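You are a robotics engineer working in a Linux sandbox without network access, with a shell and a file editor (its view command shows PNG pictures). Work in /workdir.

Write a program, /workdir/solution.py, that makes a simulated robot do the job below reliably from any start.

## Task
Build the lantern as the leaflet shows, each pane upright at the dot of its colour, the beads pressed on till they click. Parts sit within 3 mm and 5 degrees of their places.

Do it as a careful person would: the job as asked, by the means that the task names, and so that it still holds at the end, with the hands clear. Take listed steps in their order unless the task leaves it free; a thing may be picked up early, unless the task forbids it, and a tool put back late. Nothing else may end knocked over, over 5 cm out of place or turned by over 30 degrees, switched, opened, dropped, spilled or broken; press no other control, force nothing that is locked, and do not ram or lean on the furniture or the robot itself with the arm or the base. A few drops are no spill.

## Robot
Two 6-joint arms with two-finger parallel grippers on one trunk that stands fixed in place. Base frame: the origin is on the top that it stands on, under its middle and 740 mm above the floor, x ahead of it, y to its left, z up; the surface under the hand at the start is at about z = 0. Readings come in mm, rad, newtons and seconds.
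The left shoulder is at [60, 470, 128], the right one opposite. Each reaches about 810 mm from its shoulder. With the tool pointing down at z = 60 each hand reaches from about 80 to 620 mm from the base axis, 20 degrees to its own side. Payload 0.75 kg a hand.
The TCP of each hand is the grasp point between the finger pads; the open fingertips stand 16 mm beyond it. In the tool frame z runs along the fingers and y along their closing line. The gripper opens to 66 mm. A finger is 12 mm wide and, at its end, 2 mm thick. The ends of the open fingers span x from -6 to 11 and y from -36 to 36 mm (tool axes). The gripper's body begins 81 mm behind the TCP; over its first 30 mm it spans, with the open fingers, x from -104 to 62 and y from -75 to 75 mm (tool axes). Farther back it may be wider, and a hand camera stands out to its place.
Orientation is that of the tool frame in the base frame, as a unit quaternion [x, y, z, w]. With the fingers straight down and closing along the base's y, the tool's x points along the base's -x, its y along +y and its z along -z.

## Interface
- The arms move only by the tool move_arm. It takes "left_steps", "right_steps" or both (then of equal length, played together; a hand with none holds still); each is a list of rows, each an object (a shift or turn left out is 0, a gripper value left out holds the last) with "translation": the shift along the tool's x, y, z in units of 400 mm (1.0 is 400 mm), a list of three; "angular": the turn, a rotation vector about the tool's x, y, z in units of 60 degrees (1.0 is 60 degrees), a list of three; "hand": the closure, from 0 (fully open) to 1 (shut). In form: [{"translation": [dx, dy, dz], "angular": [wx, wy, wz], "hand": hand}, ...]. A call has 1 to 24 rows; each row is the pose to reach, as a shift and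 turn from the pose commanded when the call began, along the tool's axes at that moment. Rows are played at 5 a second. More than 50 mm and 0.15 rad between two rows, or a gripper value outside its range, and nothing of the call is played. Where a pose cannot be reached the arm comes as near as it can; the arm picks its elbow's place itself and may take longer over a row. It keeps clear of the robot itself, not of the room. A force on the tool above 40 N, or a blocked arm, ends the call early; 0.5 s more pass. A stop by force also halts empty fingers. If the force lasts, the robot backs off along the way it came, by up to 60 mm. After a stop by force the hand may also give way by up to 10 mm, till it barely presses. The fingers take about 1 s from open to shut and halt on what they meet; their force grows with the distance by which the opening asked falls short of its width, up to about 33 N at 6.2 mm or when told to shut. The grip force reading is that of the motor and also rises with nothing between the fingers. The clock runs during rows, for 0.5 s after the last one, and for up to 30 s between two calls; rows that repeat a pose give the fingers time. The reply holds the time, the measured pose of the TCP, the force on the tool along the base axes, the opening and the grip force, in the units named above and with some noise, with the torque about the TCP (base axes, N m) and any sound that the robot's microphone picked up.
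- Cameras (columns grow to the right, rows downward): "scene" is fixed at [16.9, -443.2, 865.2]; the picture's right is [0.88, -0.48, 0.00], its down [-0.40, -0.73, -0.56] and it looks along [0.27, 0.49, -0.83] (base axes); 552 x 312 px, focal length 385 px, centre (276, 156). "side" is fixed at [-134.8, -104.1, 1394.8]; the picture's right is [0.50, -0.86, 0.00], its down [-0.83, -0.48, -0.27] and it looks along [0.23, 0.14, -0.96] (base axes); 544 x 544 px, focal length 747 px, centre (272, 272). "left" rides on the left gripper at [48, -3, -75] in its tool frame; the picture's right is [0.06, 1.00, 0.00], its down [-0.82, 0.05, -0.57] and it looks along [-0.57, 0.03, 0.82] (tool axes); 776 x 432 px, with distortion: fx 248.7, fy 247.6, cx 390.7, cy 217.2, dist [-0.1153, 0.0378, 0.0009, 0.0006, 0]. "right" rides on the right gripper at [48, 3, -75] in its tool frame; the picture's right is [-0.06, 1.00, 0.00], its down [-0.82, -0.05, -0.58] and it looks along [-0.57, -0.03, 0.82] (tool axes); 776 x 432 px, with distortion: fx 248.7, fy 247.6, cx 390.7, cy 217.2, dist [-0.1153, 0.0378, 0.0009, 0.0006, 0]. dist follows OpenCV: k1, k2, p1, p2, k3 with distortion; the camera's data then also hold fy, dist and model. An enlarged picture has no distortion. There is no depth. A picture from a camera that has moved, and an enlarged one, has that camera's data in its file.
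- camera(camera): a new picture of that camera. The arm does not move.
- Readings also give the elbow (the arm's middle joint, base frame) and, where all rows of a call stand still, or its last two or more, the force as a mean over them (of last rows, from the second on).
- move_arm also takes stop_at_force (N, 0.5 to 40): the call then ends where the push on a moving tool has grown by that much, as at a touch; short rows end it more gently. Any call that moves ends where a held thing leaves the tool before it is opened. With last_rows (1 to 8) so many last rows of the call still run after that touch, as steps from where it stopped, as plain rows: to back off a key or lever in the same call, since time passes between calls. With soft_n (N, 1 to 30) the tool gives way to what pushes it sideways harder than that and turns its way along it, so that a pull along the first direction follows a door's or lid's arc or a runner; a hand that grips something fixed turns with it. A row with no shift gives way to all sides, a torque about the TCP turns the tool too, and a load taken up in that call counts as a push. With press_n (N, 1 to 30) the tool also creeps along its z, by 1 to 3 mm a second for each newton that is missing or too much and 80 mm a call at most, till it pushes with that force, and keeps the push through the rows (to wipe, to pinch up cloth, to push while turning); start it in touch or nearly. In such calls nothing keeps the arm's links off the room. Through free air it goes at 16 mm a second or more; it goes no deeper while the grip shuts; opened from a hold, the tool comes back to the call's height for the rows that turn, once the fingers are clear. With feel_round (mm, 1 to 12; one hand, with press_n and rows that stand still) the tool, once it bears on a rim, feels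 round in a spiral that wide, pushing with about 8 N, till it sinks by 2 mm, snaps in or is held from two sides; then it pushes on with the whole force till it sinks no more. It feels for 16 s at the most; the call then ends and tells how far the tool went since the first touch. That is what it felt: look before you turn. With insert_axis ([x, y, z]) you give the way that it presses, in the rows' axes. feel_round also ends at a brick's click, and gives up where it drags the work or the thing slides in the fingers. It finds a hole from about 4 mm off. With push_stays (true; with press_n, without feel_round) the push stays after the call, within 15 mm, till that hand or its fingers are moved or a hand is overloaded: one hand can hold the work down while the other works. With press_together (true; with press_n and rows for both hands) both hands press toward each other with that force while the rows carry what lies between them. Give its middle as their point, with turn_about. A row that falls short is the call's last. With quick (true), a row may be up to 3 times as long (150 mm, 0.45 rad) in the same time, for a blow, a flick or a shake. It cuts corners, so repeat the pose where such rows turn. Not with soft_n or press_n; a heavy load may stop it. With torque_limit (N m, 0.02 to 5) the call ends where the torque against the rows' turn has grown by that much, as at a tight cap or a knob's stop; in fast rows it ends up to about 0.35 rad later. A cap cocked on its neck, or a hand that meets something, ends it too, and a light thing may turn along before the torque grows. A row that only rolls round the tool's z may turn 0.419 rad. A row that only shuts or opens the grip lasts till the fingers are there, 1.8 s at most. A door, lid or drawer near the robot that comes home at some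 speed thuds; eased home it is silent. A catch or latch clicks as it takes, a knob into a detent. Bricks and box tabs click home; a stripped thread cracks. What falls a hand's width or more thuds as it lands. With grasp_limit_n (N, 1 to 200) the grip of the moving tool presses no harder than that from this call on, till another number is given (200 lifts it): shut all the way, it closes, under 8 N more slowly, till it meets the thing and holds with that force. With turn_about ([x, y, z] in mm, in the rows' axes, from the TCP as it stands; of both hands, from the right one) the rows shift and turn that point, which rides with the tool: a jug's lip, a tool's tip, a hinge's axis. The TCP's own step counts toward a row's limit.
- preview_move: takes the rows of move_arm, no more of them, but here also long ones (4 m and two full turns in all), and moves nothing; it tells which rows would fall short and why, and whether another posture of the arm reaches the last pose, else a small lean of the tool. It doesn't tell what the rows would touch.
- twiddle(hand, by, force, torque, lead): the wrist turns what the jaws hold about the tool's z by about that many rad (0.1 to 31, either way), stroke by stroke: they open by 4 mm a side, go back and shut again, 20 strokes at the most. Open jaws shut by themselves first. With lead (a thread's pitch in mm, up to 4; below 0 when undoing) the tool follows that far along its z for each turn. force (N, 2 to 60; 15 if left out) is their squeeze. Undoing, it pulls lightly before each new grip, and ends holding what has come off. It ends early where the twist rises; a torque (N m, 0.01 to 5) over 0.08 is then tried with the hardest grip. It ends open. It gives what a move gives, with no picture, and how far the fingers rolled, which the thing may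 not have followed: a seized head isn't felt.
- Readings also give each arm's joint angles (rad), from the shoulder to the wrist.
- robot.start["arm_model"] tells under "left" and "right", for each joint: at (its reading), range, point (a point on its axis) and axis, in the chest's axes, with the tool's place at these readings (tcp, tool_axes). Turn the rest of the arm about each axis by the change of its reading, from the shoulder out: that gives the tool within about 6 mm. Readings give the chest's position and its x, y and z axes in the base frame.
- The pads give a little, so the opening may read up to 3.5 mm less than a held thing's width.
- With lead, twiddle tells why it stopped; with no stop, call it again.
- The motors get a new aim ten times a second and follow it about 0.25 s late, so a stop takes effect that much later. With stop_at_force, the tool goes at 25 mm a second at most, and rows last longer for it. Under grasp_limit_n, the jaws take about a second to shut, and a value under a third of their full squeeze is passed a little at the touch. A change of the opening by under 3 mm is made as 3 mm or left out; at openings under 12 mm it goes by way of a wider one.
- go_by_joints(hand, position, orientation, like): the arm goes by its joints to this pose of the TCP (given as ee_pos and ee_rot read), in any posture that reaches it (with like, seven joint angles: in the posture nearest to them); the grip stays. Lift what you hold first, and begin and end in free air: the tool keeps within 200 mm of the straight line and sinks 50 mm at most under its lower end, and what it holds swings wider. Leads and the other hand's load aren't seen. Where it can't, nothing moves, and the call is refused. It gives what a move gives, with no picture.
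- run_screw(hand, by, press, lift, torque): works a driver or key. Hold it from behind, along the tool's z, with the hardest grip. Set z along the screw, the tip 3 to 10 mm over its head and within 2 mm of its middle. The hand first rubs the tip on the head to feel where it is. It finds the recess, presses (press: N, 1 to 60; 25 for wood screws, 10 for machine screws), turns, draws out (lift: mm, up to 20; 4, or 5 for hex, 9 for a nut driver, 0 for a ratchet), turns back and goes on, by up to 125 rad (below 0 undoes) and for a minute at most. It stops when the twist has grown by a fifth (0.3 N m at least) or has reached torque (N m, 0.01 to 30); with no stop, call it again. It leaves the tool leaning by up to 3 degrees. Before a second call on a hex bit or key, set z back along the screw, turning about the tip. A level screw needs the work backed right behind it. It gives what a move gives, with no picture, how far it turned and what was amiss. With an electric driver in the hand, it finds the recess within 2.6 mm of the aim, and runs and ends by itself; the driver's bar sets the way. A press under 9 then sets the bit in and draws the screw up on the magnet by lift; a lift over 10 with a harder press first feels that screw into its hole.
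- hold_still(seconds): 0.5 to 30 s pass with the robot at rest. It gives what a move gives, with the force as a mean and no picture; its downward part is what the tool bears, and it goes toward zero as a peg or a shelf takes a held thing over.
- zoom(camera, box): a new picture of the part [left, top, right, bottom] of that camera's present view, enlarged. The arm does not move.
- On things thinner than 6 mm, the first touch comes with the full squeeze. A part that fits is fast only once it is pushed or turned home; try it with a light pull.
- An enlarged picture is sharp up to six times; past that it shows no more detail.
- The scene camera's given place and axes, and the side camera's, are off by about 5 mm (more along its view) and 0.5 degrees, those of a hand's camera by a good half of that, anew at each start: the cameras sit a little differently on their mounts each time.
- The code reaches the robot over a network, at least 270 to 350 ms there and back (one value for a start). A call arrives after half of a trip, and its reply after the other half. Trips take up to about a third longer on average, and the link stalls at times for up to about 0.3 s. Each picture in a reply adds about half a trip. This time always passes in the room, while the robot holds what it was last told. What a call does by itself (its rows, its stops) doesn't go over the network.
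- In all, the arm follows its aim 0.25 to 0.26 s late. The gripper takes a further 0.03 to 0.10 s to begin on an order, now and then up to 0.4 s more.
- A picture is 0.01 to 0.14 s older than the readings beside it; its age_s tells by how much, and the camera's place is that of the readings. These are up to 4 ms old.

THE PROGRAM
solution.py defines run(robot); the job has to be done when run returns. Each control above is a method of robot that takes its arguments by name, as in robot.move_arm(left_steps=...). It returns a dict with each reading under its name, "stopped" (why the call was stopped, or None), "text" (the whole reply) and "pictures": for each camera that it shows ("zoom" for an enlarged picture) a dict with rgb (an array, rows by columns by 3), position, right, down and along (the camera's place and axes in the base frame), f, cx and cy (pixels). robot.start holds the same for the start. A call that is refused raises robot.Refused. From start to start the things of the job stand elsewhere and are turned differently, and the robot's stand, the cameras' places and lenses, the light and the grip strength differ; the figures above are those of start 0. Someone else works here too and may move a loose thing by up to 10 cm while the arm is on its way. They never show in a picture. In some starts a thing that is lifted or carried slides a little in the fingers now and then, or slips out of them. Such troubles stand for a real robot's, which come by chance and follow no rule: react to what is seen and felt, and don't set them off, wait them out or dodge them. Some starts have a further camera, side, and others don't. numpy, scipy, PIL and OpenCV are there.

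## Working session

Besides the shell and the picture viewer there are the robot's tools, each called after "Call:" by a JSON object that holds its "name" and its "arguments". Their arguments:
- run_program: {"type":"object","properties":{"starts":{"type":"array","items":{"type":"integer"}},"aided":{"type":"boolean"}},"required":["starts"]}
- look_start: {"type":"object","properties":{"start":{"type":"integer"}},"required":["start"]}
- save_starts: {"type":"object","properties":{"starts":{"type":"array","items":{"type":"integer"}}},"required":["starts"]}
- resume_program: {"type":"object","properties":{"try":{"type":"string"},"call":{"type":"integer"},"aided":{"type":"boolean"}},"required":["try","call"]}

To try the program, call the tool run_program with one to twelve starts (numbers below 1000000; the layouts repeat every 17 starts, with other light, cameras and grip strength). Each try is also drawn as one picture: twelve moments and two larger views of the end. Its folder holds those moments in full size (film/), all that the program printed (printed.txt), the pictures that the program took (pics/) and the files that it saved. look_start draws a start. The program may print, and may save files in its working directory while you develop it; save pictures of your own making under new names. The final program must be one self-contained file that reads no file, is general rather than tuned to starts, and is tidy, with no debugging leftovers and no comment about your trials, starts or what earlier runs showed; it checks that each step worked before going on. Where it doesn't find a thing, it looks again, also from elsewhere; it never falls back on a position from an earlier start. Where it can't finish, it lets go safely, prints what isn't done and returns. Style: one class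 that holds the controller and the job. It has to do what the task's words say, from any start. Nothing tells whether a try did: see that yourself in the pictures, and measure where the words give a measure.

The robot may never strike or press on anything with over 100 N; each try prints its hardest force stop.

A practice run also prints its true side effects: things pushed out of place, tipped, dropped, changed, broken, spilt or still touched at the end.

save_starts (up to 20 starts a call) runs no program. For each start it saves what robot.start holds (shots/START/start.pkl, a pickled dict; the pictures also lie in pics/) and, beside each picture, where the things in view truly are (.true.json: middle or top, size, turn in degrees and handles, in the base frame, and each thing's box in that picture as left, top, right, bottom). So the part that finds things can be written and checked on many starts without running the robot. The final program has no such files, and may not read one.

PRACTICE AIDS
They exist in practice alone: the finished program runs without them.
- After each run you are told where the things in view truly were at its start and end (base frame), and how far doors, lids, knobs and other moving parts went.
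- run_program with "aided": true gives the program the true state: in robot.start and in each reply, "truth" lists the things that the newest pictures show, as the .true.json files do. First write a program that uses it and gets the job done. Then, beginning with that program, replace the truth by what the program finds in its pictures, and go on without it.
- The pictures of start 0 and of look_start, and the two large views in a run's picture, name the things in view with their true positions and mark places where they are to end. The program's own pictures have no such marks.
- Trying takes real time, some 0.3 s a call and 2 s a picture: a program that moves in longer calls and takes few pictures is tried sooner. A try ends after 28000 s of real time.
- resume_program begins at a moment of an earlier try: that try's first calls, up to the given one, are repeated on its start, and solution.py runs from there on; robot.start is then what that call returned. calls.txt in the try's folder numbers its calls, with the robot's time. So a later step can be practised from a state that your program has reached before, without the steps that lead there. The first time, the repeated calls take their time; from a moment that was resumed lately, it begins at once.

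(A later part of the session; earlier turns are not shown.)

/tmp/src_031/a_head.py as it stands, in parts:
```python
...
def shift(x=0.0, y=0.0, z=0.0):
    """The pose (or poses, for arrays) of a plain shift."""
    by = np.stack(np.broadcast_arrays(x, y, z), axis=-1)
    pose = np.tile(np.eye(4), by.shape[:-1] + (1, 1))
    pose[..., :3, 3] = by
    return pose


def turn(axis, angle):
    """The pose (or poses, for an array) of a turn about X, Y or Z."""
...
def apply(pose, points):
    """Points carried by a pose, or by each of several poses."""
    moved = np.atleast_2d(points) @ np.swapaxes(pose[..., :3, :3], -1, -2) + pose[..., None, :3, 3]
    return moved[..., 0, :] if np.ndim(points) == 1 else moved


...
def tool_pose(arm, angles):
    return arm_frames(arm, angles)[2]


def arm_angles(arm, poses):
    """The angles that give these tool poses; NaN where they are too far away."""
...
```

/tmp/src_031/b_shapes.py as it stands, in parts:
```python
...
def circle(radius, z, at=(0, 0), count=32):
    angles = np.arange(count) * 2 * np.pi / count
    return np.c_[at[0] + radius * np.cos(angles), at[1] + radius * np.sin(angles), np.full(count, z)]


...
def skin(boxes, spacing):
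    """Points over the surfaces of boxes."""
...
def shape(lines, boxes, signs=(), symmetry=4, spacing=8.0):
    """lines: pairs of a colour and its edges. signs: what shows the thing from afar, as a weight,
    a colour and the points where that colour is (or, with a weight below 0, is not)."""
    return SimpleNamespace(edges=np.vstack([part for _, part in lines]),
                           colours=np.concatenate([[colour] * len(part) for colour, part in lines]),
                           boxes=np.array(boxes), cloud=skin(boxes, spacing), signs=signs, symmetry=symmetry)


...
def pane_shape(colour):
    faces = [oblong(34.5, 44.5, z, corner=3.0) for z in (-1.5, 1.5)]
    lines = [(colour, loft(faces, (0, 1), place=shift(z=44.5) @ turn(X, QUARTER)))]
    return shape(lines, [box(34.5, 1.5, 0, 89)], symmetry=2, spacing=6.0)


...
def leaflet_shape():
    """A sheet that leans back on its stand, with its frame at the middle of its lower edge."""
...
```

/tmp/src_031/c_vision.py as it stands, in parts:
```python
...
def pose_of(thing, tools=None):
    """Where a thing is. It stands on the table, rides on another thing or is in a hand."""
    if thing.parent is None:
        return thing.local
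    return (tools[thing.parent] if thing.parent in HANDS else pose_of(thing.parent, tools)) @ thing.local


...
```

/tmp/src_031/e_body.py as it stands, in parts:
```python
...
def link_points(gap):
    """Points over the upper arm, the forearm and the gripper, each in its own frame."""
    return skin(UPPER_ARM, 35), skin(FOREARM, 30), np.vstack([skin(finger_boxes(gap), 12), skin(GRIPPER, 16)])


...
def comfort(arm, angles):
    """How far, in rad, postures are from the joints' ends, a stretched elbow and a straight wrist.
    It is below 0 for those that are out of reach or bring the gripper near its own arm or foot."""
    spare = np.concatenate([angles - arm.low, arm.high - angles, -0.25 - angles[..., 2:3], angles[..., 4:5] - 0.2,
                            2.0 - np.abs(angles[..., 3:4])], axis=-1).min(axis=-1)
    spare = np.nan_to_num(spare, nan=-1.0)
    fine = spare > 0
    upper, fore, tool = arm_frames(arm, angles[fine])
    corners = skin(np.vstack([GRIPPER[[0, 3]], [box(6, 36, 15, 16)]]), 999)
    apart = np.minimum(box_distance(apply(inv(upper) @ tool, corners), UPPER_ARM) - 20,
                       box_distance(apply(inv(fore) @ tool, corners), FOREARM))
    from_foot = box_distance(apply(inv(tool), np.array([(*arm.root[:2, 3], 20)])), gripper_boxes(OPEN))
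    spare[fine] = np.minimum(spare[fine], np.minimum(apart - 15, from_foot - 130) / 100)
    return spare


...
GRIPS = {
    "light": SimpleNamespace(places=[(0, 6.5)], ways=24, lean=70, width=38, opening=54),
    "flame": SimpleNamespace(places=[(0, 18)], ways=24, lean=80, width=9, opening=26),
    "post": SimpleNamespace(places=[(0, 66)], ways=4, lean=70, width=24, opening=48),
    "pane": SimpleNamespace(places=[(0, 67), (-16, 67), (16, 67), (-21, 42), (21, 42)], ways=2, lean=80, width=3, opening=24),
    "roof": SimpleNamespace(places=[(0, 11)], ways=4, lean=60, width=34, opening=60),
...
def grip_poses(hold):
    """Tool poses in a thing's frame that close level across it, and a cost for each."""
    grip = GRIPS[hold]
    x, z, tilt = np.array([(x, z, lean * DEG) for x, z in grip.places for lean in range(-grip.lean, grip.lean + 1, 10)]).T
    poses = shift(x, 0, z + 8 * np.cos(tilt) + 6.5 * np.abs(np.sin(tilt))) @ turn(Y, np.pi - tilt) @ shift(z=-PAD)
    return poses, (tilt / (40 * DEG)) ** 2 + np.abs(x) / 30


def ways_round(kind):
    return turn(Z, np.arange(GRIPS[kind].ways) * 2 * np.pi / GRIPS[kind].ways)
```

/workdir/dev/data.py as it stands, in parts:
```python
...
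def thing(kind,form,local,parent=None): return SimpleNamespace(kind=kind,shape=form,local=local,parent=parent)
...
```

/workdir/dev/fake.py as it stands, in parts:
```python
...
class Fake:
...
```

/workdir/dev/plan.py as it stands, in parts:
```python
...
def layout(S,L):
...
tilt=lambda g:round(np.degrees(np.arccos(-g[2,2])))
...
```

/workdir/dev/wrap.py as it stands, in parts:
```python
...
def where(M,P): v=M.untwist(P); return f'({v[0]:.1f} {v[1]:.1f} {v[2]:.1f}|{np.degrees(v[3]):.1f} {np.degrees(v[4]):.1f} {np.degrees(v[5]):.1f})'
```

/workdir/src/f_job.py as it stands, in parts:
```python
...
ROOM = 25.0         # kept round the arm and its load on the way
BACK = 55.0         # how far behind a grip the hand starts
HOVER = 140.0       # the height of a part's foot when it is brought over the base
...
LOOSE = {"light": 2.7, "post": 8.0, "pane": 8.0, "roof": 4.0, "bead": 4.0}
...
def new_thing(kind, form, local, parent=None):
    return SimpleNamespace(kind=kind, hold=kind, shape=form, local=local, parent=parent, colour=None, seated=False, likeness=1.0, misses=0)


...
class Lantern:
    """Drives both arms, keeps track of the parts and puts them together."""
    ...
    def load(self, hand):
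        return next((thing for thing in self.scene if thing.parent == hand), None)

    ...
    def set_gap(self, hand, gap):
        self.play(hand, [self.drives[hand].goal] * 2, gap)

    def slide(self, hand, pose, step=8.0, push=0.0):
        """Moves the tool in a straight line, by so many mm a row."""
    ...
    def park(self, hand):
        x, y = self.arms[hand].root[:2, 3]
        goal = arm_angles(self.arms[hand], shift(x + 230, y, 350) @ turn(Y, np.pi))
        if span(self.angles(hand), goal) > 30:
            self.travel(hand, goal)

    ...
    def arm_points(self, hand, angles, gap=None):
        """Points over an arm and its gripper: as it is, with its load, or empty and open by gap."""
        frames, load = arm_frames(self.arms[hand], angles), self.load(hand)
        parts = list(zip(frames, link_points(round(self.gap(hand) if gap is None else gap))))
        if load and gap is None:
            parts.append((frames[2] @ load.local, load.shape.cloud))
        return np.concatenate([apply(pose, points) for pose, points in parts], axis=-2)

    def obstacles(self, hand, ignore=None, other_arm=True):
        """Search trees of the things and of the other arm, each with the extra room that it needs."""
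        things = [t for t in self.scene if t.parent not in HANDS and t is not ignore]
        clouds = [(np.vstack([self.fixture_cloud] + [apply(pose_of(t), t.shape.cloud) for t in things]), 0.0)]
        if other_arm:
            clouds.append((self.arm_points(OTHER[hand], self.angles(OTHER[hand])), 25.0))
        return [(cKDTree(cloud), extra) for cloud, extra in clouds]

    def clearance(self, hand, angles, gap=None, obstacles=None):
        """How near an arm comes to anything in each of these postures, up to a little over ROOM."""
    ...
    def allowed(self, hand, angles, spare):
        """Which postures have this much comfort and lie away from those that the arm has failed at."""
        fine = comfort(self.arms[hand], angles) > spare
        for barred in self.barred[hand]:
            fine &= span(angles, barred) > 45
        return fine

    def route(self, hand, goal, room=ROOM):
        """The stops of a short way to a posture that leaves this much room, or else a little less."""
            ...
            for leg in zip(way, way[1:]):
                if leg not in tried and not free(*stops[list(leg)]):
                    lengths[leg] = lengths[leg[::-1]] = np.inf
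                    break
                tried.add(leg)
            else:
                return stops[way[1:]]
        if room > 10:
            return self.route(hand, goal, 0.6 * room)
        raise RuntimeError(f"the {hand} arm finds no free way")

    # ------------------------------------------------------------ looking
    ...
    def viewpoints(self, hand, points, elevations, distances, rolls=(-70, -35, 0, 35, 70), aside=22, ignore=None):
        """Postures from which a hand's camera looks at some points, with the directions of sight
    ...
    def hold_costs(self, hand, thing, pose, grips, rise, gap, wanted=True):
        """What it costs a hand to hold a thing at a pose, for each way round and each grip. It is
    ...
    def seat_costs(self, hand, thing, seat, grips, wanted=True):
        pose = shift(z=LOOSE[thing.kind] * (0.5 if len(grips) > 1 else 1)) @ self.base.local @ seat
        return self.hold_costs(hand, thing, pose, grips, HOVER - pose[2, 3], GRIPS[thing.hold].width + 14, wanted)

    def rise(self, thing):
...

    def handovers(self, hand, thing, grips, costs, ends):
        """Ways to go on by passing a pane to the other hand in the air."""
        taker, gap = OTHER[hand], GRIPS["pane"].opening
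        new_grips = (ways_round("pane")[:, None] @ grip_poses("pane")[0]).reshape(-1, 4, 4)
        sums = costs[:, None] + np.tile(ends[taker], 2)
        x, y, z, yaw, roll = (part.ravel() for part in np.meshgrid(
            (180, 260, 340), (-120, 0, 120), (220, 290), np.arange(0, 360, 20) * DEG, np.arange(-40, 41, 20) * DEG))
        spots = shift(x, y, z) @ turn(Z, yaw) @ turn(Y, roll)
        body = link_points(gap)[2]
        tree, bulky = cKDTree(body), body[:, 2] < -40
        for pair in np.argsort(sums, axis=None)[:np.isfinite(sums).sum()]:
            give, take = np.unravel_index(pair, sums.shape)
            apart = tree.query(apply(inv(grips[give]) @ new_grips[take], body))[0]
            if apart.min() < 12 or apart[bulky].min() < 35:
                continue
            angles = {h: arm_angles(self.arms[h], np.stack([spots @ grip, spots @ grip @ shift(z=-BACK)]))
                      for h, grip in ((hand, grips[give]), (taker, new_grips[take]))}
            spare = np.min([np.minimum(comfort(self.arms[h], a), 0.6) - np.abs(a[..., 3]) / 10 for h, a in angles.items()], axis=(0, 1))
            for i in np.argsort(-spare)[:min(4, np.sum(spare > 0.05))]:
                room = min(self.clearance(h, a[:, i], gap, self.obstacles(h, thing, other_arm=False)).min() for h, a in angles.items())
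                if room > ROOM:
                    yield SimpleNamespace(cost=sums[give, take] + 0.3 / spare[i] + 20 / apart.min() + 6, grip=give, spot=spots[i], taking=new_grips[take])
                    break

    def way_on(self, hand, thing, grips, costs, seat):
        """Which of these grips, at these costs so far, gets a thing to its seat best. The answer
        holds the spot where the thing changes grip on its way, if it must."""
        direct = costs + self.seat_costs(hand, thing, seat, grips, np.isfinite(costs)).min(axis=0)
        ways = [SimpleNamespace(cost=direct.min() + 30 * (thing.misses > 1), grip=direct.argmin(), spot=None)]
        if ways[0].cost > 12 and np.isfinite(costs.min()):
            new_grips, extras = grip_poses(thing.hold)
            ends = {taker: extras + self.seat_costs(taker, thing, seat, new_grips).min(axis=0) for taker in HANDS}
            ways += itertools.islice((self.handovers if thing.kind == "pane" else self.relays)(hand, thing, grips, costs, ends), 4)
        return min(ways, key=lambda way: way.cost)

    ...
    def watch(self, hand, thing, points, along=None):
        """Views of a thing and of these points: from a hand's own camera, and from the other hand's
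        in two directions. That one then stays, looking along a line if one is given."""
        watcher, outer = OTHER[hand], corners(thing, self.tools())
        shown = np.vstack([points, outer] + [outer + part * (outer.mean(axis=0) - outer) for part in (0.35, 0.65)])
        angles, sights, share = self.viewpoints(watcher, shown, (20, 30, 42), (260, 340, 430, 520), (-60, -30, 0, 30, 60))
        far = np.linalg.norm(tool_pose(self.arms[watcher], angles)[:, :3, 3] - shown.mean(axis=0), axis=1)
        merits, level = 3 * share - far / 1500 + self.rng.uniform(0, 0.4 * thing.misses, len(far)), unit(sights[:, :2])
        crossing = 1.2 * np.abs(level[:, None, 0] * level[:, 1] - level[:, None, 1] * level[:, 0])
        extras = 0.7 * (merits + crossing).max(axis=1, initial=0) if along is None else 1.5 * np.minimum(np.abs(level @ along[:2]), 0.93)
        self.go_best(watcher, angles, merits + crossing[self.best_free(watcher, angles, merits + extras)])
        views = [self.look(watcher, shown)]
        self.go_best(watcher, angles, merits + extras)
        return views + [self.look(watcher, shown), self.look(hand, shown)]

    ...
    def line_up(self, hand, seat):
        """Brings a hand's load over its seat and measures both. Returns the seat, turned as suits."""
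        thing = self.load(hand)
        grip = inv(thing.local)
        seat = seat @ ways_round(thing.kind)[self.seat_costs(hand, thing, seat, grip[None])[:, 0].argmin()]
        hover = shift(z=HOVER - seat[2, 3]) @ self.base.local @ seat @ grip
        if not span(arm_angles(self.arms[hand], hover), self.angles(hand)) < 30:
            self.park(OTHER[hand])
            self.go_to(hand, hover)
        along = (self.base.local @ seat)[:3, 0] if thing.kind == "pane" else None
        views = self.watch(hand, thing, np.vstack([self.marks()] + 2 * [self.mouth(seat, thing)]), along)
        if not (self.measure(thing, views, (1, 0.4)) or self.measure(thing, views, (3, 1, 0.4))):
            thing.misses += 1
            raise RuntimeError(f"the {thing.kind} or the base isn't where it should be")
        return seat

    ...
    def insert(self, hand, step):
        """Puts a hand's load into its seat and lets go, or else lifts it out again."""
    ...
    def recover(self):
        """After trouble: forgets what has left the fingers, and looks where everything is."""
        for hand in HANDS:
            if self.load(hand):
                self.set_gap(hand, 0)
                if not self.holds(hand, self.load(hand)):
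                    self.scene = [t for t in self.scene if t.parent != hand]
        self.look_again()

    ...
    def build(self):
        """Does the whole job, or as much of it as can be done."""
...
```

View /workdir/runs/031_start33/film.png

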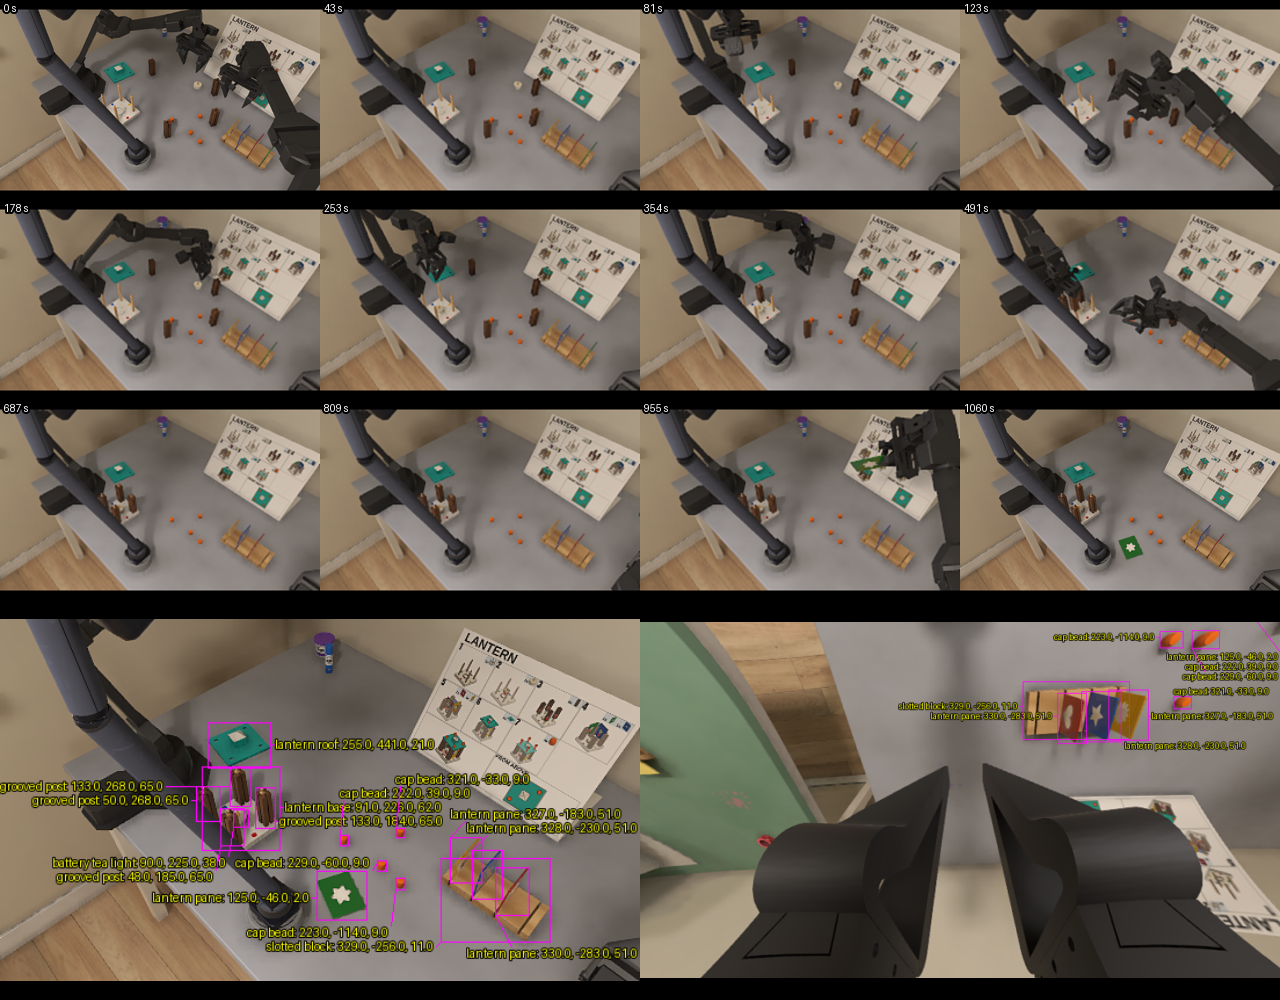

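```bash
cd /workdir; cat > /tmp/a.py <<'E'
import sys; sys.path.insert(0,'/workdir/dev')
from plan import *
P={}; gaps=[]
for S in range(17):
    L=Lantern(Fake(S)); layout(S,L); T=[t for t in L.scene if t.kind not in('pane','leaflet')]
    for t in T: P.setdefault(t.kind,[]).append(t.local[:2,3])
    cl=[apply(t.local,t.shape.cloud)[:,:2] for t in T]
    gaps.append(min(cKDTree(a).query(b)[0].min() for a,b in itertools.combinations(cl,2)))
    print(S,{h:a.root[:3,3].round() for h,a in L.arms.items()},round(gaps[-1]),end=' | ') if S<4 else 0
print(np.round(gaps))
for k,v in P.items():
    v=np.array(v); d=np.minimum(np.hypot(v[:,0]-60,v[:,1]-470),np.hypot(v[:,0]-60,v[:,1]+470))
    print(k,'x',v[:,0].min(),v[:,0].max(),'y',v[:,1].min(),v[:,1].max(),'near shoulder',d.min().round(),d.max().round(),'r',np.hypot(*v.T).min().round(),np.hypot(*v.T).max().round())
im=np.full((1000,700,3),255,np.uint8)
for (k,v),c in zip(P.items(),[(0,200,200),(0,100,255),(0,0,100),(255,0,0),(0,160,0),(200,0,200)]):
    for x,y in v: cv2.circle(im,(int(x)+80,500-int(y)),{'base':14,'block':18,'roof':12}.get(k,4),c,2)
    print(k,c)
for y in(-470,0,470): cv2.circle(im,(140 if y else 80,500-y),20,(0,0,0),-1)
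cv2.imwrite('m1.png',cv2.resize(im,None,fx=.6,fy=.6,interpolation=cv2.INTER_AREA))
E
python3 /tmp/a.py; grep -h "CHECKPOINT\|calibrate" runs/031_*/log.txt | grep calibrate | sed 's/.*{/{/; s/}.*/}/'
```

```text
0 {'left': array([ 60., 470., 128.]), 'right': array([  60., -470.,  128.])} 20 | 1 {'left': array([ 60., 470., 128.]), 'right': array([  60., -470.,  128.])} 19 | 2 {'left': array([ 60., 470., 128.]), 'right': array([  60., -470.,  128.])} 20 | 3 {'left': array([ 60., 470., 128.]), 'right': array([  60., -470.,  128.])} 17 | [20. 19. 20. 17. 17. 18. 20. 29. 19. 28. 34. 25. 32. 25. 21. 33. 29.]
light x 68.0 464.0 y -152.0 387.0 near shoulder 218.0 600.0 r 107.0 584.0
bead x 45.0 386.0 y -306.0 291.0 near shoulder 169.0 535.0 r 90.0 413.0
post x -33.0 511.0 y -164.0 570.0 near shoulder 208.0 621.0 r 100.0 693.0
base x 90.0 467.0 y -87.0 269.0 near shoulder 204.0 604.0 r 163.0 468.0
roof x 134.0 535.0 y -270.0 591.0 near shoulder 194.0 513.0 r 301.0 698.0
block x 28.0 450.0 y -351.0 235.0 near shoulder 237.0 528.0 r 237.0 511.0
light (0, 200, 200)
bead (0, 100, 255)
post (0, 0, 100)
base (255, 0, 0)
roof (0, 160, 0)
block (200, 0, 200)
{'green': 2, 'blue': 1, 'red': 3, 'yellow': 0}
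{'green': 3, 'blue': 2, 'red': 0, 'yellow': 1}
{'green': 0, 'blue': 3, 'red': 1, 'yellow': 2}
{'green': 1, 'blue': 0, 'red': 2, 'yellow': 3}
{'green': 2, 'blue': 1, 'red': 3, 'yellow': 0}
{'green': 0, 'blue': 3, 'red': 1, 'yellow': 2}
{'green': 1, 'blue': 0, 'red': 2, 'yellow': 3}
{'green': 3, 'blue': 2, 'red': 0, 'yellow': 1}
{'green': 1, 'blue': 0, 'red': 2, 'yellow': 3}
{'green': 2, 'blue': 1, 'red': 3, 'yellow': 0}
```

```bash
cd /workdir; cat > dev/dry.py <<'E'
"""Picture-free dry run of the whole job on true (S<1000) or random (S>=1000) layouts."""
import sys,time,re,traceback; sys.path.insert(0,'/workdir/dev')
from plan import *
RANGE=dict(base=(90,470,-100,280,200,605),block=(20,450,-350,260,235,530),roof=(130,540,-280,590,190,520),post=(-30,515,-200,570,205,620),light=(65,465,-200,390,215,600),bead=(45,390,-310,295,165,540))
def random_layout(S,L):
    rng=np.random.default_rng(S); cloud=L.fixture_cloud[L.fixture_cloud[:,2]<130,:2]
    L.scene.append(new_thing('leaflet',leaflet_shape(),shift(rng.uniform(560,680),rng.uniform(-90,170))@turn(Z,rng.uniform(-100,-84)*DEG)@shift(y=-97)))
    foot=lambda t:apply(t.local,skin(t.shape.boxes[:1],8))[:,:2]
    cloud=np.vstack([cloud,foot(L.scene[0])]); tree=cKDTree(cloud)
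    for kind in ['base','block','roof','light']+['post']*4+['bead']*4:
        x0,x1,y0,y1,d0,d1=RANGE[kind]
        while True:
            x,y=rng.uniform(x0,x1),rng.uniform(y0,y1); d=min(np.hypot(x-60,y-470),np.hypot(x-60,y+470))
            if kind=='block': yaw=np.arctan2(y,x)*0.3+QUARTER+rng.uniform(-30,30)*DEG+np.pi*rng.integers(2)
            else: yaw=rng.uniform(0,7)
            t=new_thing(kind,SHAPES[kind](),shift(x,y)@turn(Z,yaw))
            if kind=='block' and y>-90 and rng.uniform()>.1: continue
            if d0<d<d1 and np.hypot(x,y)>95 and tree.query(foot(t))[0].min()>(22 if kind=='bead' else 30): break
        L.scene.append(t); cloud=np.vstack([cloud,foot(t)]); tree=cKDTree(cloud)
    get=lambda k:[t for t in L.scene if t.kind==k]
    L.base=get('base')[0]; L.dots=dict(yellow=0,blue=1,green=2,red=3)
    for c,x in zip(('green','red','blue','yellow'),SLOTS[::-1]):
        p=new_thing('pane',pane_shape(c),shift(x,0,6)@turn(Z,QUARTER),get('block')[0]); p.colour=c; L.scene.append(p)
    L.floor=0.; L.table=np.float32([pose_of(t)[:2,3] for t in L.scene]+[a.root[:2,3] for a in L.arms.values()])
class Dry(Lantern):
    def __init__(s,S):
        Lantern.__init__(s,Fake(S%17)); s.S=S; s.out=''; s.reply=dict(s.reply,stopped=None); s.notes=[]
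    def note(s,*a): pass
    def survey(s):
        for h in HANDS:
            s.drives[h].known=True; x,y=s.arms[h].root[:2,3]; s.play(h,arm_angles(s.arms[h],shift(x+230,y,350)@turn(Y,np.pi))[None])
        if s.S<1000:
            layout(s.S%17,s); s.dots={c:(k+s.S//17)%4 for c,k in s.dots.items()}
        else: random_layout(s.S,s)
    def play(s,hand,path,gap=None,push=0.):
        if not np.isfinite(path).all(): raise RuntimeError("a pose is out of reach")
        P=tool_pose(s.arms[hand],path[-1]); s.drives[hand].goal=path[-1]
        s.reply.update({hand+'_ee_pos':P[:3,3],hand+'_ee_rot':Rotation.from_matrix(P[:3,:3]).as_quat()})
        if gap is not None: s.reply[hand+'_finger_gap']=gap or GRIPS[s.last.hold].width
        return True
    def close_on(s,hand,thing,grip): s.last=thing; Lantern.close_on(s,hand,thing,grip); s.out+=f'{hand[0].upper()}{tilt(grip)}'+'f'*(thing.hold=='flame')
    def look(s,*a): return None
    def measure(s,*a): return True
    def locate(s,*a): return True
    def look_again(s):
        s.out+='!'
        for h in HANDS: s.park(h)
    def sink(s,hand,pose,foot,end,most,stride):
        s.slide(hand,shift(z=max(end,0))@pose); s.snaps+=end<-5; return max(end,0)
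    def go_best(s,hand,angles,merits,tries=3):
        return Lantern.go_best(s,hand,angles,merits,tries)
    def hand_over(s,*a): s.out+='~'; Lantern.hand_over(s,*a)
    def set_down(s,*a): s.out+='_'; Lantern.set_down(s,*a)
    def do(s,step): s.out+=' '+step.kind[:2]+':'; Lantern.do(s,step)
if __name__=='__main__':
  import io,contextlib
  for a in sys.argv[1:]:
   for S in (range(*map(int,a.split('-'))) if '-' in a else [int(a)]):
    t0=time.time(); L=Dry(S); f=io.StringIO()
    with contextlib.redirect_stdout(f):
        try: L.build()
        except Exception: print(traceback.format_exc())
    msg=list(dict.fromkeys(l for l in f.getvalue().split('\n') if l and 'is built' not in l))
    print(S,'OK ' if 'is built' in f.getvalue() else 'BAD',L.base.local[:2,3].round(),L.out,f'{time.time()-t0:.0f}s',*[m[:110] for m in msg],flush=True)
E
export OMP_NUM_THREADS=1 OPENBLAS_NUM_THREADS=1; (python3 dev/dry.py 16 3 1000 > /tmp/d1 2>&1 &  python3 dev/dry.py 20 37 1001 > /tmp/d2 2>&1; wait); cat /tmp/d1 /tmp/d2
```

```text
16 OK  [ 90. 223.]  li:L0 po:L0 po:L20 po:L10 po:L30 pa:R50 pa:R50~L40 pa:R50~L40 pa:R50 ro:L10 be:L10 be:L10 be:L10 be:L10 23s
3 OK  [187.  47.]  li:R10 po:L10 po:L10 po:L10 po:L20 pa:R20 pa:R50~L40 pa:R10 pa:R10 ro:L20 be:L10 be:L10 be:R10 be:L10 21s
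1000 OK  [167. 101.]  li:R0_L0 po:L10 po:L10 po:R30 po:L30 pa:R50 pa:R20 pa:R50~L40 pa:R50~L40 ro:L10 be:L10 be:L20 be:!!!!!R20 be:L20 87s Looking again, as the right arm didn't get where it was sent. Looking again, as the right arm finds no free way.
20 OK  [187.  47.]  li:R10 po:L10 po:L10 po:L10 po:L20 pa:R10 pa:R20 pa:R10 pa:R50~L40 ro:L20 be:L10 be:L10 be:R10 be:L10 22s
37 BAD [187.  47.]  li:R10 po:L10 po:L10 po:L10 po:L20 pa:R10 pa:R10 pa:!!!!!! 20s Looking again, as no hand can bring a pane to its place. Stopped, as no hand can bring a pane to its place. Not fitted: red pane, yellow pane, roof, bead, bead, bead, 
1001 OK  [416. -71.]  li:R0 po:R20 po:R10 po:L10_R20 po:L50 pa:R10 pa:R10 pa:R20 pa:R30 ro:R20 be:R20 be:R10 be:R10 be:L30 17s
```

```bash
cd /workdir; cat > /tmp/a.py <<'E'
import sys; sys.path.insert(0,'/workdir/dev')
from dry import *
class D(Dry):
    def travel(s,hand,goal,gap=None):
        a=s.drives[hand].goal
        try: Dry.travel(s,hand,goal,gap)
        except RuntimeError as e:
            print(e,'from',a,'goal',goal,'now',s.drives[hand].goal,'barred',s.barred[hand][-1:],'comfort',comfort(s.arms[hand],np.array([a,goal])),s.clearance(hand,np.array([a,goal])),[f.name for f in traceback.extract_stack()][-5:]); raise
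L=D(1000); L.build(); print(L.arms['right'].low,L.arms['right'].high)
E
OMP_NUM_THREADS=1 python3 /tmp/a.py
```

```text
the right arm didn't get where it was sent from [ 1.43  2.01 -2.18 -0.16  0.51 -0.44] goal [ 1.71  0.53 -0.6  -0.34  1.44 -1.74] now [-1.77  1.84 -0.61  2.52  2.39 -0.81] barred [array([ 1.37,  1.9 , -0.61, -0.42,  1.85, -0.46])] comfort [0.15 0.16] [35.    4.38] ['advance', 'fetch', 'take', 'go_to', 'travel']
Looking again, as the right arm didn't get where it was sent.
the right arm finds no free way from [ 0.    1.72 -1.31  0.    1.98  0.  ] goal [ 1.71  0.53 -0.6  -0.34  1.44 -1.74] now [ 0.    1.72 -1.31  0.    1.98  0.  ] barred [array([ 1.37,  1.9 , -0.61, -0.42,  1.85, -0.46])] comfort [0.18 0.16] [35.    4.38] ['advance', 'fetch', 'take', 'go_to', 'travel']
Looking again, as the right arm finds no free way.
the right arm finds no free way from [ 0.    1.72 -1.31  0.    1.98  0.  ] goal [ 1.71  0.53 -0.6  -0.34  1.44 -1.74] now [ 0.    1.72 -1.31  0.    1.98  0.  ] barred [array([ 1.37,  1.9 , -0.61, -0.42,  1.85, -0.46])] comfort [0.18 0.16] [35.    4.38] ['advance', 'fetch', 'take', 'go_to', 'travel']
Looking again, as the right arm finds no free way.
the right arm finds no free way from [ 0.    1.72 -1.31  0.    1.98  0.  ] goal [ 1.71  0.53 -0.6  -0.34  1.44 -1.74] now [ 0.    1.72 -1.31  0.    1.98  0.  ] barred [array([ 1.37,  1.9 , -0.61, -0.42,  1.85, -0.46])] comfort [0.18 0.16] [35.    4.38] ['advance', 'fetch', 'take', 'go_to', 'travel']
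Looking again, as the right arm finds no free way.
the right arm finds no free way from [ 0.    1.72 -1.31  0.    1.98  0.  ] goal [ 1.71  0.53 -0.6  -0.34  1.44 -1.74] now [ 0.    1.72 -1.31  0.    1.98  0.  ] barred [array([ 1.37,  1.9 , -0.61, -0.42,  1.85, -0.46])] comfort [0.18 0.16] [35.    4.38] ['advance', 'fetch', 'take', 'go_to', 'travel']
Looking again, as the right arm finds no free way.
The lantern is built.
[-3.05  0.15 -2.91 -3.05 -1.83 -3.05] [3.05 3.19 0.16 3.05 2.2  3.06]
```

```bash
cd /workdir; cat > /tmp/a.py <<'E'
import sys; sys.path.insert(0,'/workdir/dev')
from dry import *
class D(Dry):
    def travel(s,hand,goal,gap=None):
        try: Dry.travel(s,hand,goal,gap)
        except RuntimeError as e:
            if 'free way' in str(e):
                P=tool_pose(s.arms[hand],goal); print(P, [ (t.kind,pose_of(t)[:2,3]) for t in s.scene if t.kind in('bead','base')])
                pts=s.arm_points(hand,goal[None])[0]; tree=s.obstacles(hand)[0][0]; d,i=tree.query(pts); k=d.argmin(); print(k,[len(p) for p in link_points(0)],pts[k],tree.data[i[k]],d[k],apply(inv(P),pts[k]))
                for far in (30,60,130,220):
                    a=arm_angles(s.arms[hand],np.array([shift(z=far)@P,P@shift(z=-far)])); print(far,comfort(s.arms[hand],a),s.clearance(hand,np.nan_to_num(a)))
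                a=goal+np.array([(0,r,0,0,0,0) for r in (.15,.3,.5)]); print(comfort(s.arms[hand],a),s.clearance(hand,a))
                os._exit(0)
            raise
import os
L=D(1000); L.build()
E
OMP_NUM_THREADS=1 python3 -u /tmp/a.py; dev/lg 031_start26 . 260 | grep -B8 -A25 'would meet' | grep -v 'poise\|sink\|CHECK' | head -40
```

```text
Looking again, as the right arm didn't get where it was sent.
[[  0.89   0.33   0.32  47.61]
 [  0.31  -0.94   0.11 111.04]
 [  0.34   0.    -0.94  72.94]
 [  0.     0.     0.     1.  ]] [('base', array([167.23, 100.93])), ('bead', array([136.09, 151.51])), ('bead', array([116.65,  69.79])), ('bead', array([ 67.93, 118.19])), ('bead', array([183.88,  -5.65]))]
216 [116, 134, 946] [-47.97  21.15 264.99] [-48.4  18.  268. ] 4.378052818960202 [ -47.06   53.11 -221.5 ]
30 [0.17 0.18] [5.01 3.04]
60 [0.11 0.15] [4.85 1.78]
130 [-1. -1.] [4.67 2.78]
220 [-1. -1.] [4.67 2.36]
[0.16 0.16 0.16] [0.8 0.  0. ]
663 insert True
665 measure True part (-0.2 0.5 -0.2|0 -0.1 0) base (-0.5 0.1 0|0 0 0.1) wr S37 ba28/80 pa56/23 pa88/36 ro74/251 po92/84 po95/70 po96/64 be37/101 be81/60 be54/50 [-0.8, 0, -1.1, -0.1]
665 check [-0.38 0.44 -0.31] 0.1 True
665 check True
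665 choose bead right at (40.8 -82.6 0|0 0 0) tilt 0
672 locate bead True gain 0.79 ba28/80 pa56/23 pa88/36 ro74/251 po92/84 po95/70 po96/64 be37/101 be81/60 be54/50 (41.4 -84.0 -1.7|0 0 0)
674 NOTE move_arm None ["right hand out of reach, approached as far as the arm can: row 4 (row 4: the arm would meet the robot's body; short by 4.0 mm and 0 rad)"]
674 settle False right miss [-0.39 0.51 5.51] lead [-0. -18. -10. -0. -0. -0.]
676 RAISE in close_on RuntimeError('the fingers missed the bead')
695 follow_base (293.6 -91.1 0|0 0 6.4)
695 find leaflet 0.34@477,28
695 find block 0.65@328,-328
695 find_panes 
695 find bead 0.34@40,-83
695 take_stock True
695 choose bead right at (40.4 -82.9 0|0 0 0) tilt 10
700 locate bead True gain 0.61 ba28/80 pa56/23 pa88/36 ro74/251 po92/84 po95/70 po96/64 be37/101 be81/60 be54/50 (41.3 -84.0 -1.1|0 0 0)
704 close_on gap 17.3 force 32.9 (-2.8 0 20.0|137.6 105.4 12.2)
715 measure True part (0.4 -0.6 0|0 0 0) base (0.6 -0.6 0|0 0 -0.2) wr [0. -0.1 0.3] S55 ba53/307 pa25/89 ro80/555 po73/101 po81/202 be46/93 be53/142 be53/188 be55/129 [0.5, 0, -0.1, 0]
718 measure True part (0 0 0|0 0 0) base (0.3 0 0|0 0 0) wr [0.2 0.1 -0.1] S37 ba75/84 ro76/272 po88/25 be36/95 be39/142 be37/106 [0, 0, 0.1, 0]
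728 measure True part (0 0 0|0 0 0) base (0.1 0.1 0|0 0 0) wr [0. 0.1 0.1] S44 ba74/89 ro77/267 po88/26 be44/96 be41/141 be44/104 [0, 0, 0.2, 0]
```

```bash
cd /workdir; python3 - <<'E'
import re
def sub(f,a,b):
    s=open(f).read(); assert s.count(a)==1,(f,a,s.count(a)); open(f,'w').write(s.replace(a,b))
sub('src/e_body.py','''    """How far, in rad, postures are from the joints' ends, a stretched elbow and a straight wrist.
    It is below 0 for those that are out of reach or bring the gripper near its own arm or foot."""
    spare = np.concatenate([angles - arm.low, arm.high - angles, -0.25 - angles[..., 2:3], angles[..., 4:5] - 0.2,
                            2.0 - np.abs(angles[..., 3:4])], axis=-1).min(axis=-1)
    spare = np.nan_to_num(spare, nan=-1.0)
''','''    """How far, in rad, postures are from the joints' ends, a stretched elbow, a straight wrist and
    a wrist above the shoulder. It is below 0 for those that are out of reach or bring the gripper
    near its own arm or foot."""
    _, rise, bend, roll, pitch, _ = np.moveaxis(angles, -1, 0)
    spare = np.min([np.minimum(angles - arm.low, arm.high - angles).min(axis=-1),
                    -0.25 - bend, pitch - 0.2, 2.0 - np.abs(roll), 1.5 - rise - bend / 2], axis=0)
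    spare = np.nan_to_num(spare, nan=-1.0)
''')
f='src/f_job.py'
sub(f,'''            return self.route(hand, goal, 0.6 * room)
''','''            return self.route(hand, goal, 0.6 * room)
        self.barred[hand].append(goal)
''')
sub(f,'''        pose = shift(z=LOOSE[thing.kind] * (0.5 if len(grips) > 1 else 1)) @ self.base.local @ seat
        return self.hold_costs(hand, thing, pose, grips, HOVER - pose[2, 3], GRIPS[thing.hold].width + 14, wanted)
''','''        """The costs of holding a thing at its seat, and of the other hand being too near to watch."""
        pose = shift(z=LOOSE[thing.kind] * (0.5 if len(grips) > 1 else 1)) @ self.base.local @ seat
        cramped = np.linalg.norm((self.base.local - self.arms[OTHER[hand]].root)[:2, 3]) < 330
        return 14 * cramped + self.hold_costs(hand, thing, pose, grips, HOVER - pose[2, 3], GRIPS[thing.hold].width + 14, wanted)
''')
sub(f,'''        """Ways to go on by passing a pane to the other hand in the air."""
        taker, gap = OTHER[hand], GRIPS["pane"].opening
        new_grips = (ways_round("pane")[:, None] @ grip_poses("pane")[0]).reshape(-1, 4, 4)
        sums = costs[:, None] + np.tile(ends[taker], 2)
''','''        """Ways to go on by passing a pane to the other hand in the air. At worst that one takes it
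        from the side, which leaves room for any grip after it."""
        taker, gap = OTHER[hand], GRIPS["pane"].opening
        new_grips = (ways_round("pane")[:, None] @ grip_poses("pane")[0]).reshape(-1, 4, 4)
        from_side = (new_grips[:, 2, 2] > -0.2) & (new_grips[:, 2, 3] < 60) & (new_grips[:, 0, 2] * new_grips[:, 0, 3] < 0)
        further = np.where(from_side, 40 + min(end.min() for end in ends.values()), np.inf)
        sums = costs[:, None] + np.minimum(np.tile(ends[taker], 2), further)
''')
sub(f,'''        angles, sights, share = self.viewpoints(watcher, shown, (20, 30, 42), (260, 340, 430, 520), (-60, -30, 0, 30, 60))
''','''        angles, sights, share = self.viewpoints(watcher, shown, (20, 30, 42), (260, 340, 430, 520), range(-60, 61, 30))
        if len(angles) < 40 or thing.misses > 2:
            angles, sights, share = self.viewpoints(watcher, shown, (20, 32, 44, 56), (200, 260, 340, 460), range(-160, 180, 40))
''')
sub(f,'''        if not (self.measure(thing, views, (1, 0.4)) or self.measure(thing, views, (3, 1, 0.4))):
            thing.misses += 1
''','''        if not (self.measure(thing, views, (1, 0.4)) or self.measure(thing, views, (3, 1, 0.4))):
''')
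sub(f,'''            if self.load(hand):
                self.set_gap(hand, 0)
''','''            if self.load(hand):
                self.load(hand).misses += 1
                self.set_gap(hand, 0)
''')
E
export OMP_NUM_THREADS=1 OPENBLAS_NUM_THREADS=1; (python3 dev/dry.py 16 37 33 4 1000 1002-1008 > /tmp/d1 2>&1 &  python3 dev/dry.py 54 21 38 50 1008-1016 > /tmp/d2 2>&1; wait); cat /tmp/d1 /tmp/d2
```

```text
16 OK  [ 90. 223.]  li:L0 po:L0 po:L20 po:L10 po:L30 pa:R50~L30 pa:R50~L40 pa:R50~L40 pa:R50~L40 ro:L10 be:L10 be:L10 be:L10 be:L10 21s
37 BAD [187.  47.]  li:R10 po:L10 po:L10 po:L10 po:L20 pa:R10 pa:R10 pa:R10~L80!!!!!! 11s Looking again, as the pane can't be brought to its place as it is held. Stopped, as the pane can't be brought to its place as it is held. Not fitted: red pane, yellow pane, roof, bea The left hand finds no room to set the pane down.
33 OK  [ 90. 223.]  li:L0 po:L0 po:L20 po:L10 po:L30 pa:R50~L40 pa:R50~L30 pa:R50~L40 pa:R50~L40 ro:L10 be:L10 be:L10 be:L10 be:L10 20s
4 OK  [ 95. 269.]  li:L0 po:L10 po:L10 po:L10 po:L20 pa:R60~L30 pa:R60~L30 pa:R60~L30 pa:R60~L30 ro:L10 be:L10 be:L30 be:L30 be:R20_L10 25s
1000 OK  [167. 101.]  li:R0_L0 po:L10 po:L10 po:R30 po:L30 pa:R50 pa:R20 pa:R50~L40 pa:R50~L40 ro:L10 be:L10 be:L20 be:!L20 be:L20 35s Looking again, as the right arm finds no free way.
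1002 OK  [238.  28.]  li:L0 po:R10 po:L20 po:L10 po:L10 pa:R30 pa:R10 pa:R20 pa:R10 ro:R20 be:L10 be:L10 be:L10 be:L10 15s
1003 OK  [341. 186.]  li:R20_L0 po:L10 po:L10 po:L0 po:R50 pa:R50~L40 pa:L40 pa:R50~L40 pa:L10 ro:L10 be:L10 be:L10 be:L10 be:R30 22s
1004 OK  [235. 136.]  li:L0 po:L10 po:L10 po:L10 po:L10 pa:R40 pa:R60~L30 pa:R60~L30 pa:R50 ro:L10 be:L10 be:L10 be:L10 be:R20 19s
1005 BAD [333. 217.]  li:L0 po:L10 po:L10 po:L30 po:L30 pa:R20~L80!!!!!! 7s Looking again, as the pane can't be brought to its place as it is held. Stopped, as the pane can't be brought to its place as it is held. Not fitted: green pane, blue pane, red pane, The left hand finds no room to set the pane down.
1006 OK  [180. 204.]  li:L0 po:L10 po:L10 po:L10 po:L10 pa:R60~L30 pa:L40 pa:R60~L30 pa:L10 ro:L10 be:L10 be:L10 be:L30 be:L30 18s
1007 OK  [165. 124.]  li:L10 po:L0 po:L10 po:L20 po:L10 pa:R40 pa:R50~L40 pa:R50 pa:R30 ro:L20 be:L10 be:L10 be:R20 be:L10 18s
54 BAD [187.  47.]  li:R10 po:L10 po:L10 po:L10 po:L20 pa:R20~L80!!!!!! 9s Looking again, as the pane can't be brought to its place as it is held. Stopped, as the pane can't be brought to its place as it is held. Not fitted: green pane, blue pane, red pane, The left hand finds no room to set the pane down.
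21 OK  [ 95. 269.]  li:L0 po:L10 po:L10 po:L10 po:L20 pa:R60~L30 pa:R60~L30 pa:R60~L30 pa:R60~L30 ro:L10 be:L10 be:L30 be:L30 be:R20_L10 24s
38 OK  [ 95. 269.]  li:L0 po:L10 po:L10 po:L10 po:L20 pa:R60~L30 pa:R60~L30 pa:R60~L30 pa:R60~L30 ro:L10 be:L10 be:L30 be:L30 be:R20_L10 24s
50 OK  [ 90. 223.]  li:L0 po:L0 po:L20 po:L10 po:L30 pa:R50~L40 pa:R50~L40 pa:R50~L40 pa:R50~L30 ro:L10 be:L10 be:L10 be:L10 be:L10 21s
1008 OK  [242. -91.]  li:L20_R0 po:R20 po:L50 po:L50 po:L10 pa:R10 pa:R0 pa:R10 pa:R10 ro:R30 be:R10 be:R10 be:R10 be:L20 22s
1009 OK  [197. 214.]  li:L0 po:L10 po:L10 po:L20 po:L10 pa:R60~L30 pa:R60~L30 pa:R60~L30 pa:R60~L30 ro:L10 be:L10 be:L10 be:R20_L10 be:R20_L10 30s
1010 OK  [246. 115.]  li:L0 po:L10 po:L10 po:L10 po:L20 pa:R30 pa:R50 pa:R30 pa:R50~L30 ro:L10 be:L10 be:L30 be:L20 be:R20 17s
1011 OK  [249. 273.]  li:L0 po:L10 po:L20 po:L10 po:L30 pa:R50~L30 pa:R50~L40 pa:R50~L40 pa:R50~L40 ro:L30 be:L10 be:L10 be:L10 be:L10 25s
1012 OK  [310. -50.]  li:L10_R0 po:R20 po:L20 po:R10 po:L40 pa:R10 pa:R10 pa:R10 pa:R20 ro:L20 be:L20 be:R10 be:L30 be:L20 16s
1013 OK  [260. 171.]  li:R20_L0 po:L0 po:L10 po:R40 po:R10_L10 pa:R50~L40 pa:R40 pa:R50~L40 pa:R50~L40 ro:L10 be:L10 be:L10 be:L30 be:L40 22s
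1014 OK  [305. 188.]  li:L0 po:L0 po:L10 po:L10 po:L20 pa:R60~L30 pa:!R60~L30 pa:R60~L30 pa:L30 ro:L40 be:L10 be:L10 be:L20 be:R20_L10 33s Looking again, as the right arm finds no free way.
1015 OK  [224. 164.]  li:L0 po:L10 po:L10 po:L10 po:L10 pa:R40 pa:L40 pa:R50~L30 pa:L20 ro:R40 be:L10 be:L10 be:L10 be:R50 17s
```

```bash
cd /workdir; python3 - <<'E'
def sub(f,a,b):
    s=open(f).read(); assert s.count(a)==1,(f,a,s.count(a)); open(f,'w').write(s.replace(a,b))
f='src/f_job.py'
s=open(f).read()
i=s.index('    def handovers('); j=s.index('    def way_on(')
s=s[:i]+'''    def handovers(self, hand, thing, grips, costs, ends):
        """Ways to go on by passing a pane to the other hand in the air, to and fro if need be."""
        taker, gap = OTHER[hand], GRIPS["pane"].opening
        for _ in range(4):
            ends = {h: np.minimum(ends[h], 10 + (usual_passing_costs() + np.tile(ends[OTHER[h]], 2)).min(axis=1)) for h in HANDS}
        sums = costs[:, None] + (passing_costs(grips) if len(grips) == 1 else usual_passing_costs()) + np.tile(ends[taker], 2)
        x, y, z, yaw, roll = (part.ravel() for part in np.meshgrid(
            (180, 260, 340), (-120, 0, 120), (220, 290), np.arange(0, 360, 20) * DEG, np.arange(-60, 61, 20) * DEG))
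        spots = shift(x, y, z) @ turn(Z, yaw) @ turn(Y, roll)
        for pair in np.argsort(sums, axis=None)[:np.isfinite(sums).sum()]:
            give, take = np.unravel_index(pair, sums.shape)
            angles = {h: arm_angles(self.arms[h], np.stack([spots @ grip, spots @ grip @ shift(z=-BACK)]))
                      for h, grip in ((hand, grips[give]), (taker, pane_takings()[take]))}
            spare = np.min([np.minimum(comfort(self.arms[h], a), 0.6) - np.abs(a[..., 3]) / 10 for h, a in angles.items()], axis=(0, 1))
            for i in np.argsort(-spare)[:min(4, np.sum(spare > 0.05))]:
                room = min(self.clearance(h, a[:, i], gap, self.obstacles(h, thing, other_arm=False)).min() for h, a in angles.items())
                if room > ROOM and all(self.allowed(h, a[:, i], 0).all() for h, a in angles.items()):
                    yield SimpleNamespace(cost=sums[give, take] + 0.3 / spare[i], grip=give, spot=spots[i], taking=pane_takings()[take])
                    break

'''+s[j:]
open(f,'w').write(s)
open('src/e_body.py','a').write('''

def pane_takings():
    """The grips on a pane, both ways round."""
    return (ways_round("pane")[:, None] @ grip_poses("pane")[0]).reshape(-1, 4, 4)


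def passing_costs(grips):
    """What it costs to pass a pane from each of these grips to each taking. It is infinite where
    the grippers would come too close, or would have to face each other."""
    body, moves = link_points(GRIPS["pane"].opening)[2], inv(grips)[:, None] @ pane_takings()
    tree, costs = cKDTree(body), np.full(moves.shape[:2], np.inf)
    for pair in zip(*np.nonzero(np.abs(moves[..., 2, 2]) < 0.55)):
        apart = tree.query(apply(moves[pair], body), distance_upper_bound=40)[0]
        if apart.min() > 12 and apart[body[:, 2] < -40].min() > 35:
            costs[pair] = 6 + 20 / apart.min()
    return costs


@functools.cache
def usual_passing_costs():
    return passing_costs(grip_poses("pane")[0])
''')
E
export OMP_NUM_THREADS=1 OPENBLAS_NUM_THREADS=1; (python3 dev/dry.py 37 33 4 1005 > /tmp/d1 2>&1 &  python3 dev/dry.py 54 3 1003 1014 > /tmp/d2 2>&1; wait); cat /tmp/d1 /tmp/d2
```

```text
37 OK  [187.  47.]  li:R10 po:L10 po:L10 po:L10 po:L20 pa:R10 pa:R10 pa:R40~L40~R70~L20 pa:R20 ro:L20 be:L10 be:L10 be:R10 be:L10 21s
33 OK  [ 90. 223.]  li:L0 po:L0 po:L20 po:L10 po:L30 pa:R50~L40 pa:R50~L30 pa:R50~L40 pa:R50~L40 ro:L10 be:L10 be:L10 be:L10 be:L10 17s
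4 OK  [ 95. 269.]  li:L0 po:L10 po:L10 po:L10 po:L20 pa:R60~L30 pa:R60~L30 pa:R60~L30 pa:R60~L30 ro:L10 be:L10 be:L30 be:L30 be:R20_L10 23s
1005 OK  [333. 217.]  li:L0 po:L10 po:L10 po:L30 po:L30 pa:R30~L50~R70~L20 pa:R50~L40 pa:R40~L40~R70~L20 pa:R50~L40 ro:L10 be:L10 be:L10 be:L10 be:L40 22s
54 OK  [187.  47.]  li:R10 po:L10 po:L10 po:L10 po:L20 pa:R40~L40~R70~L20 pa:R10 pa:R20 pa:R10 ro:L20 be:L10 be:L10 be:R10 be:L10 21s
3 OK  [187.  47.]  li:R10 po:L10 po:L10 po:L10 po:L20 pa:R20 pa:R50~L40 pa:R10 pa:R10 ro:L20 be:L10 be:L10 be:R10 be:L10 19s
1003 OK  [341. 186.]  li:R20_L0 po:L10 po:L10 po:L0 po:R50 pa:R50~L40 pa:L40 pa:R50~L40 pa:L10 ro:L10 be:L10 be:L10 be:L10 be:R30 22s
1014 OK  [305. 188.]  li:L0 po:L0 po:L10 po:L10 po:L20 pa:R60~L30 pa:!R60~L30 pa:R60~L30 pa:L30 ro:L40 be:L10 be:L10 be:L20 be:R20_L10 33s Looking again, as the right arm finds no free way.
```

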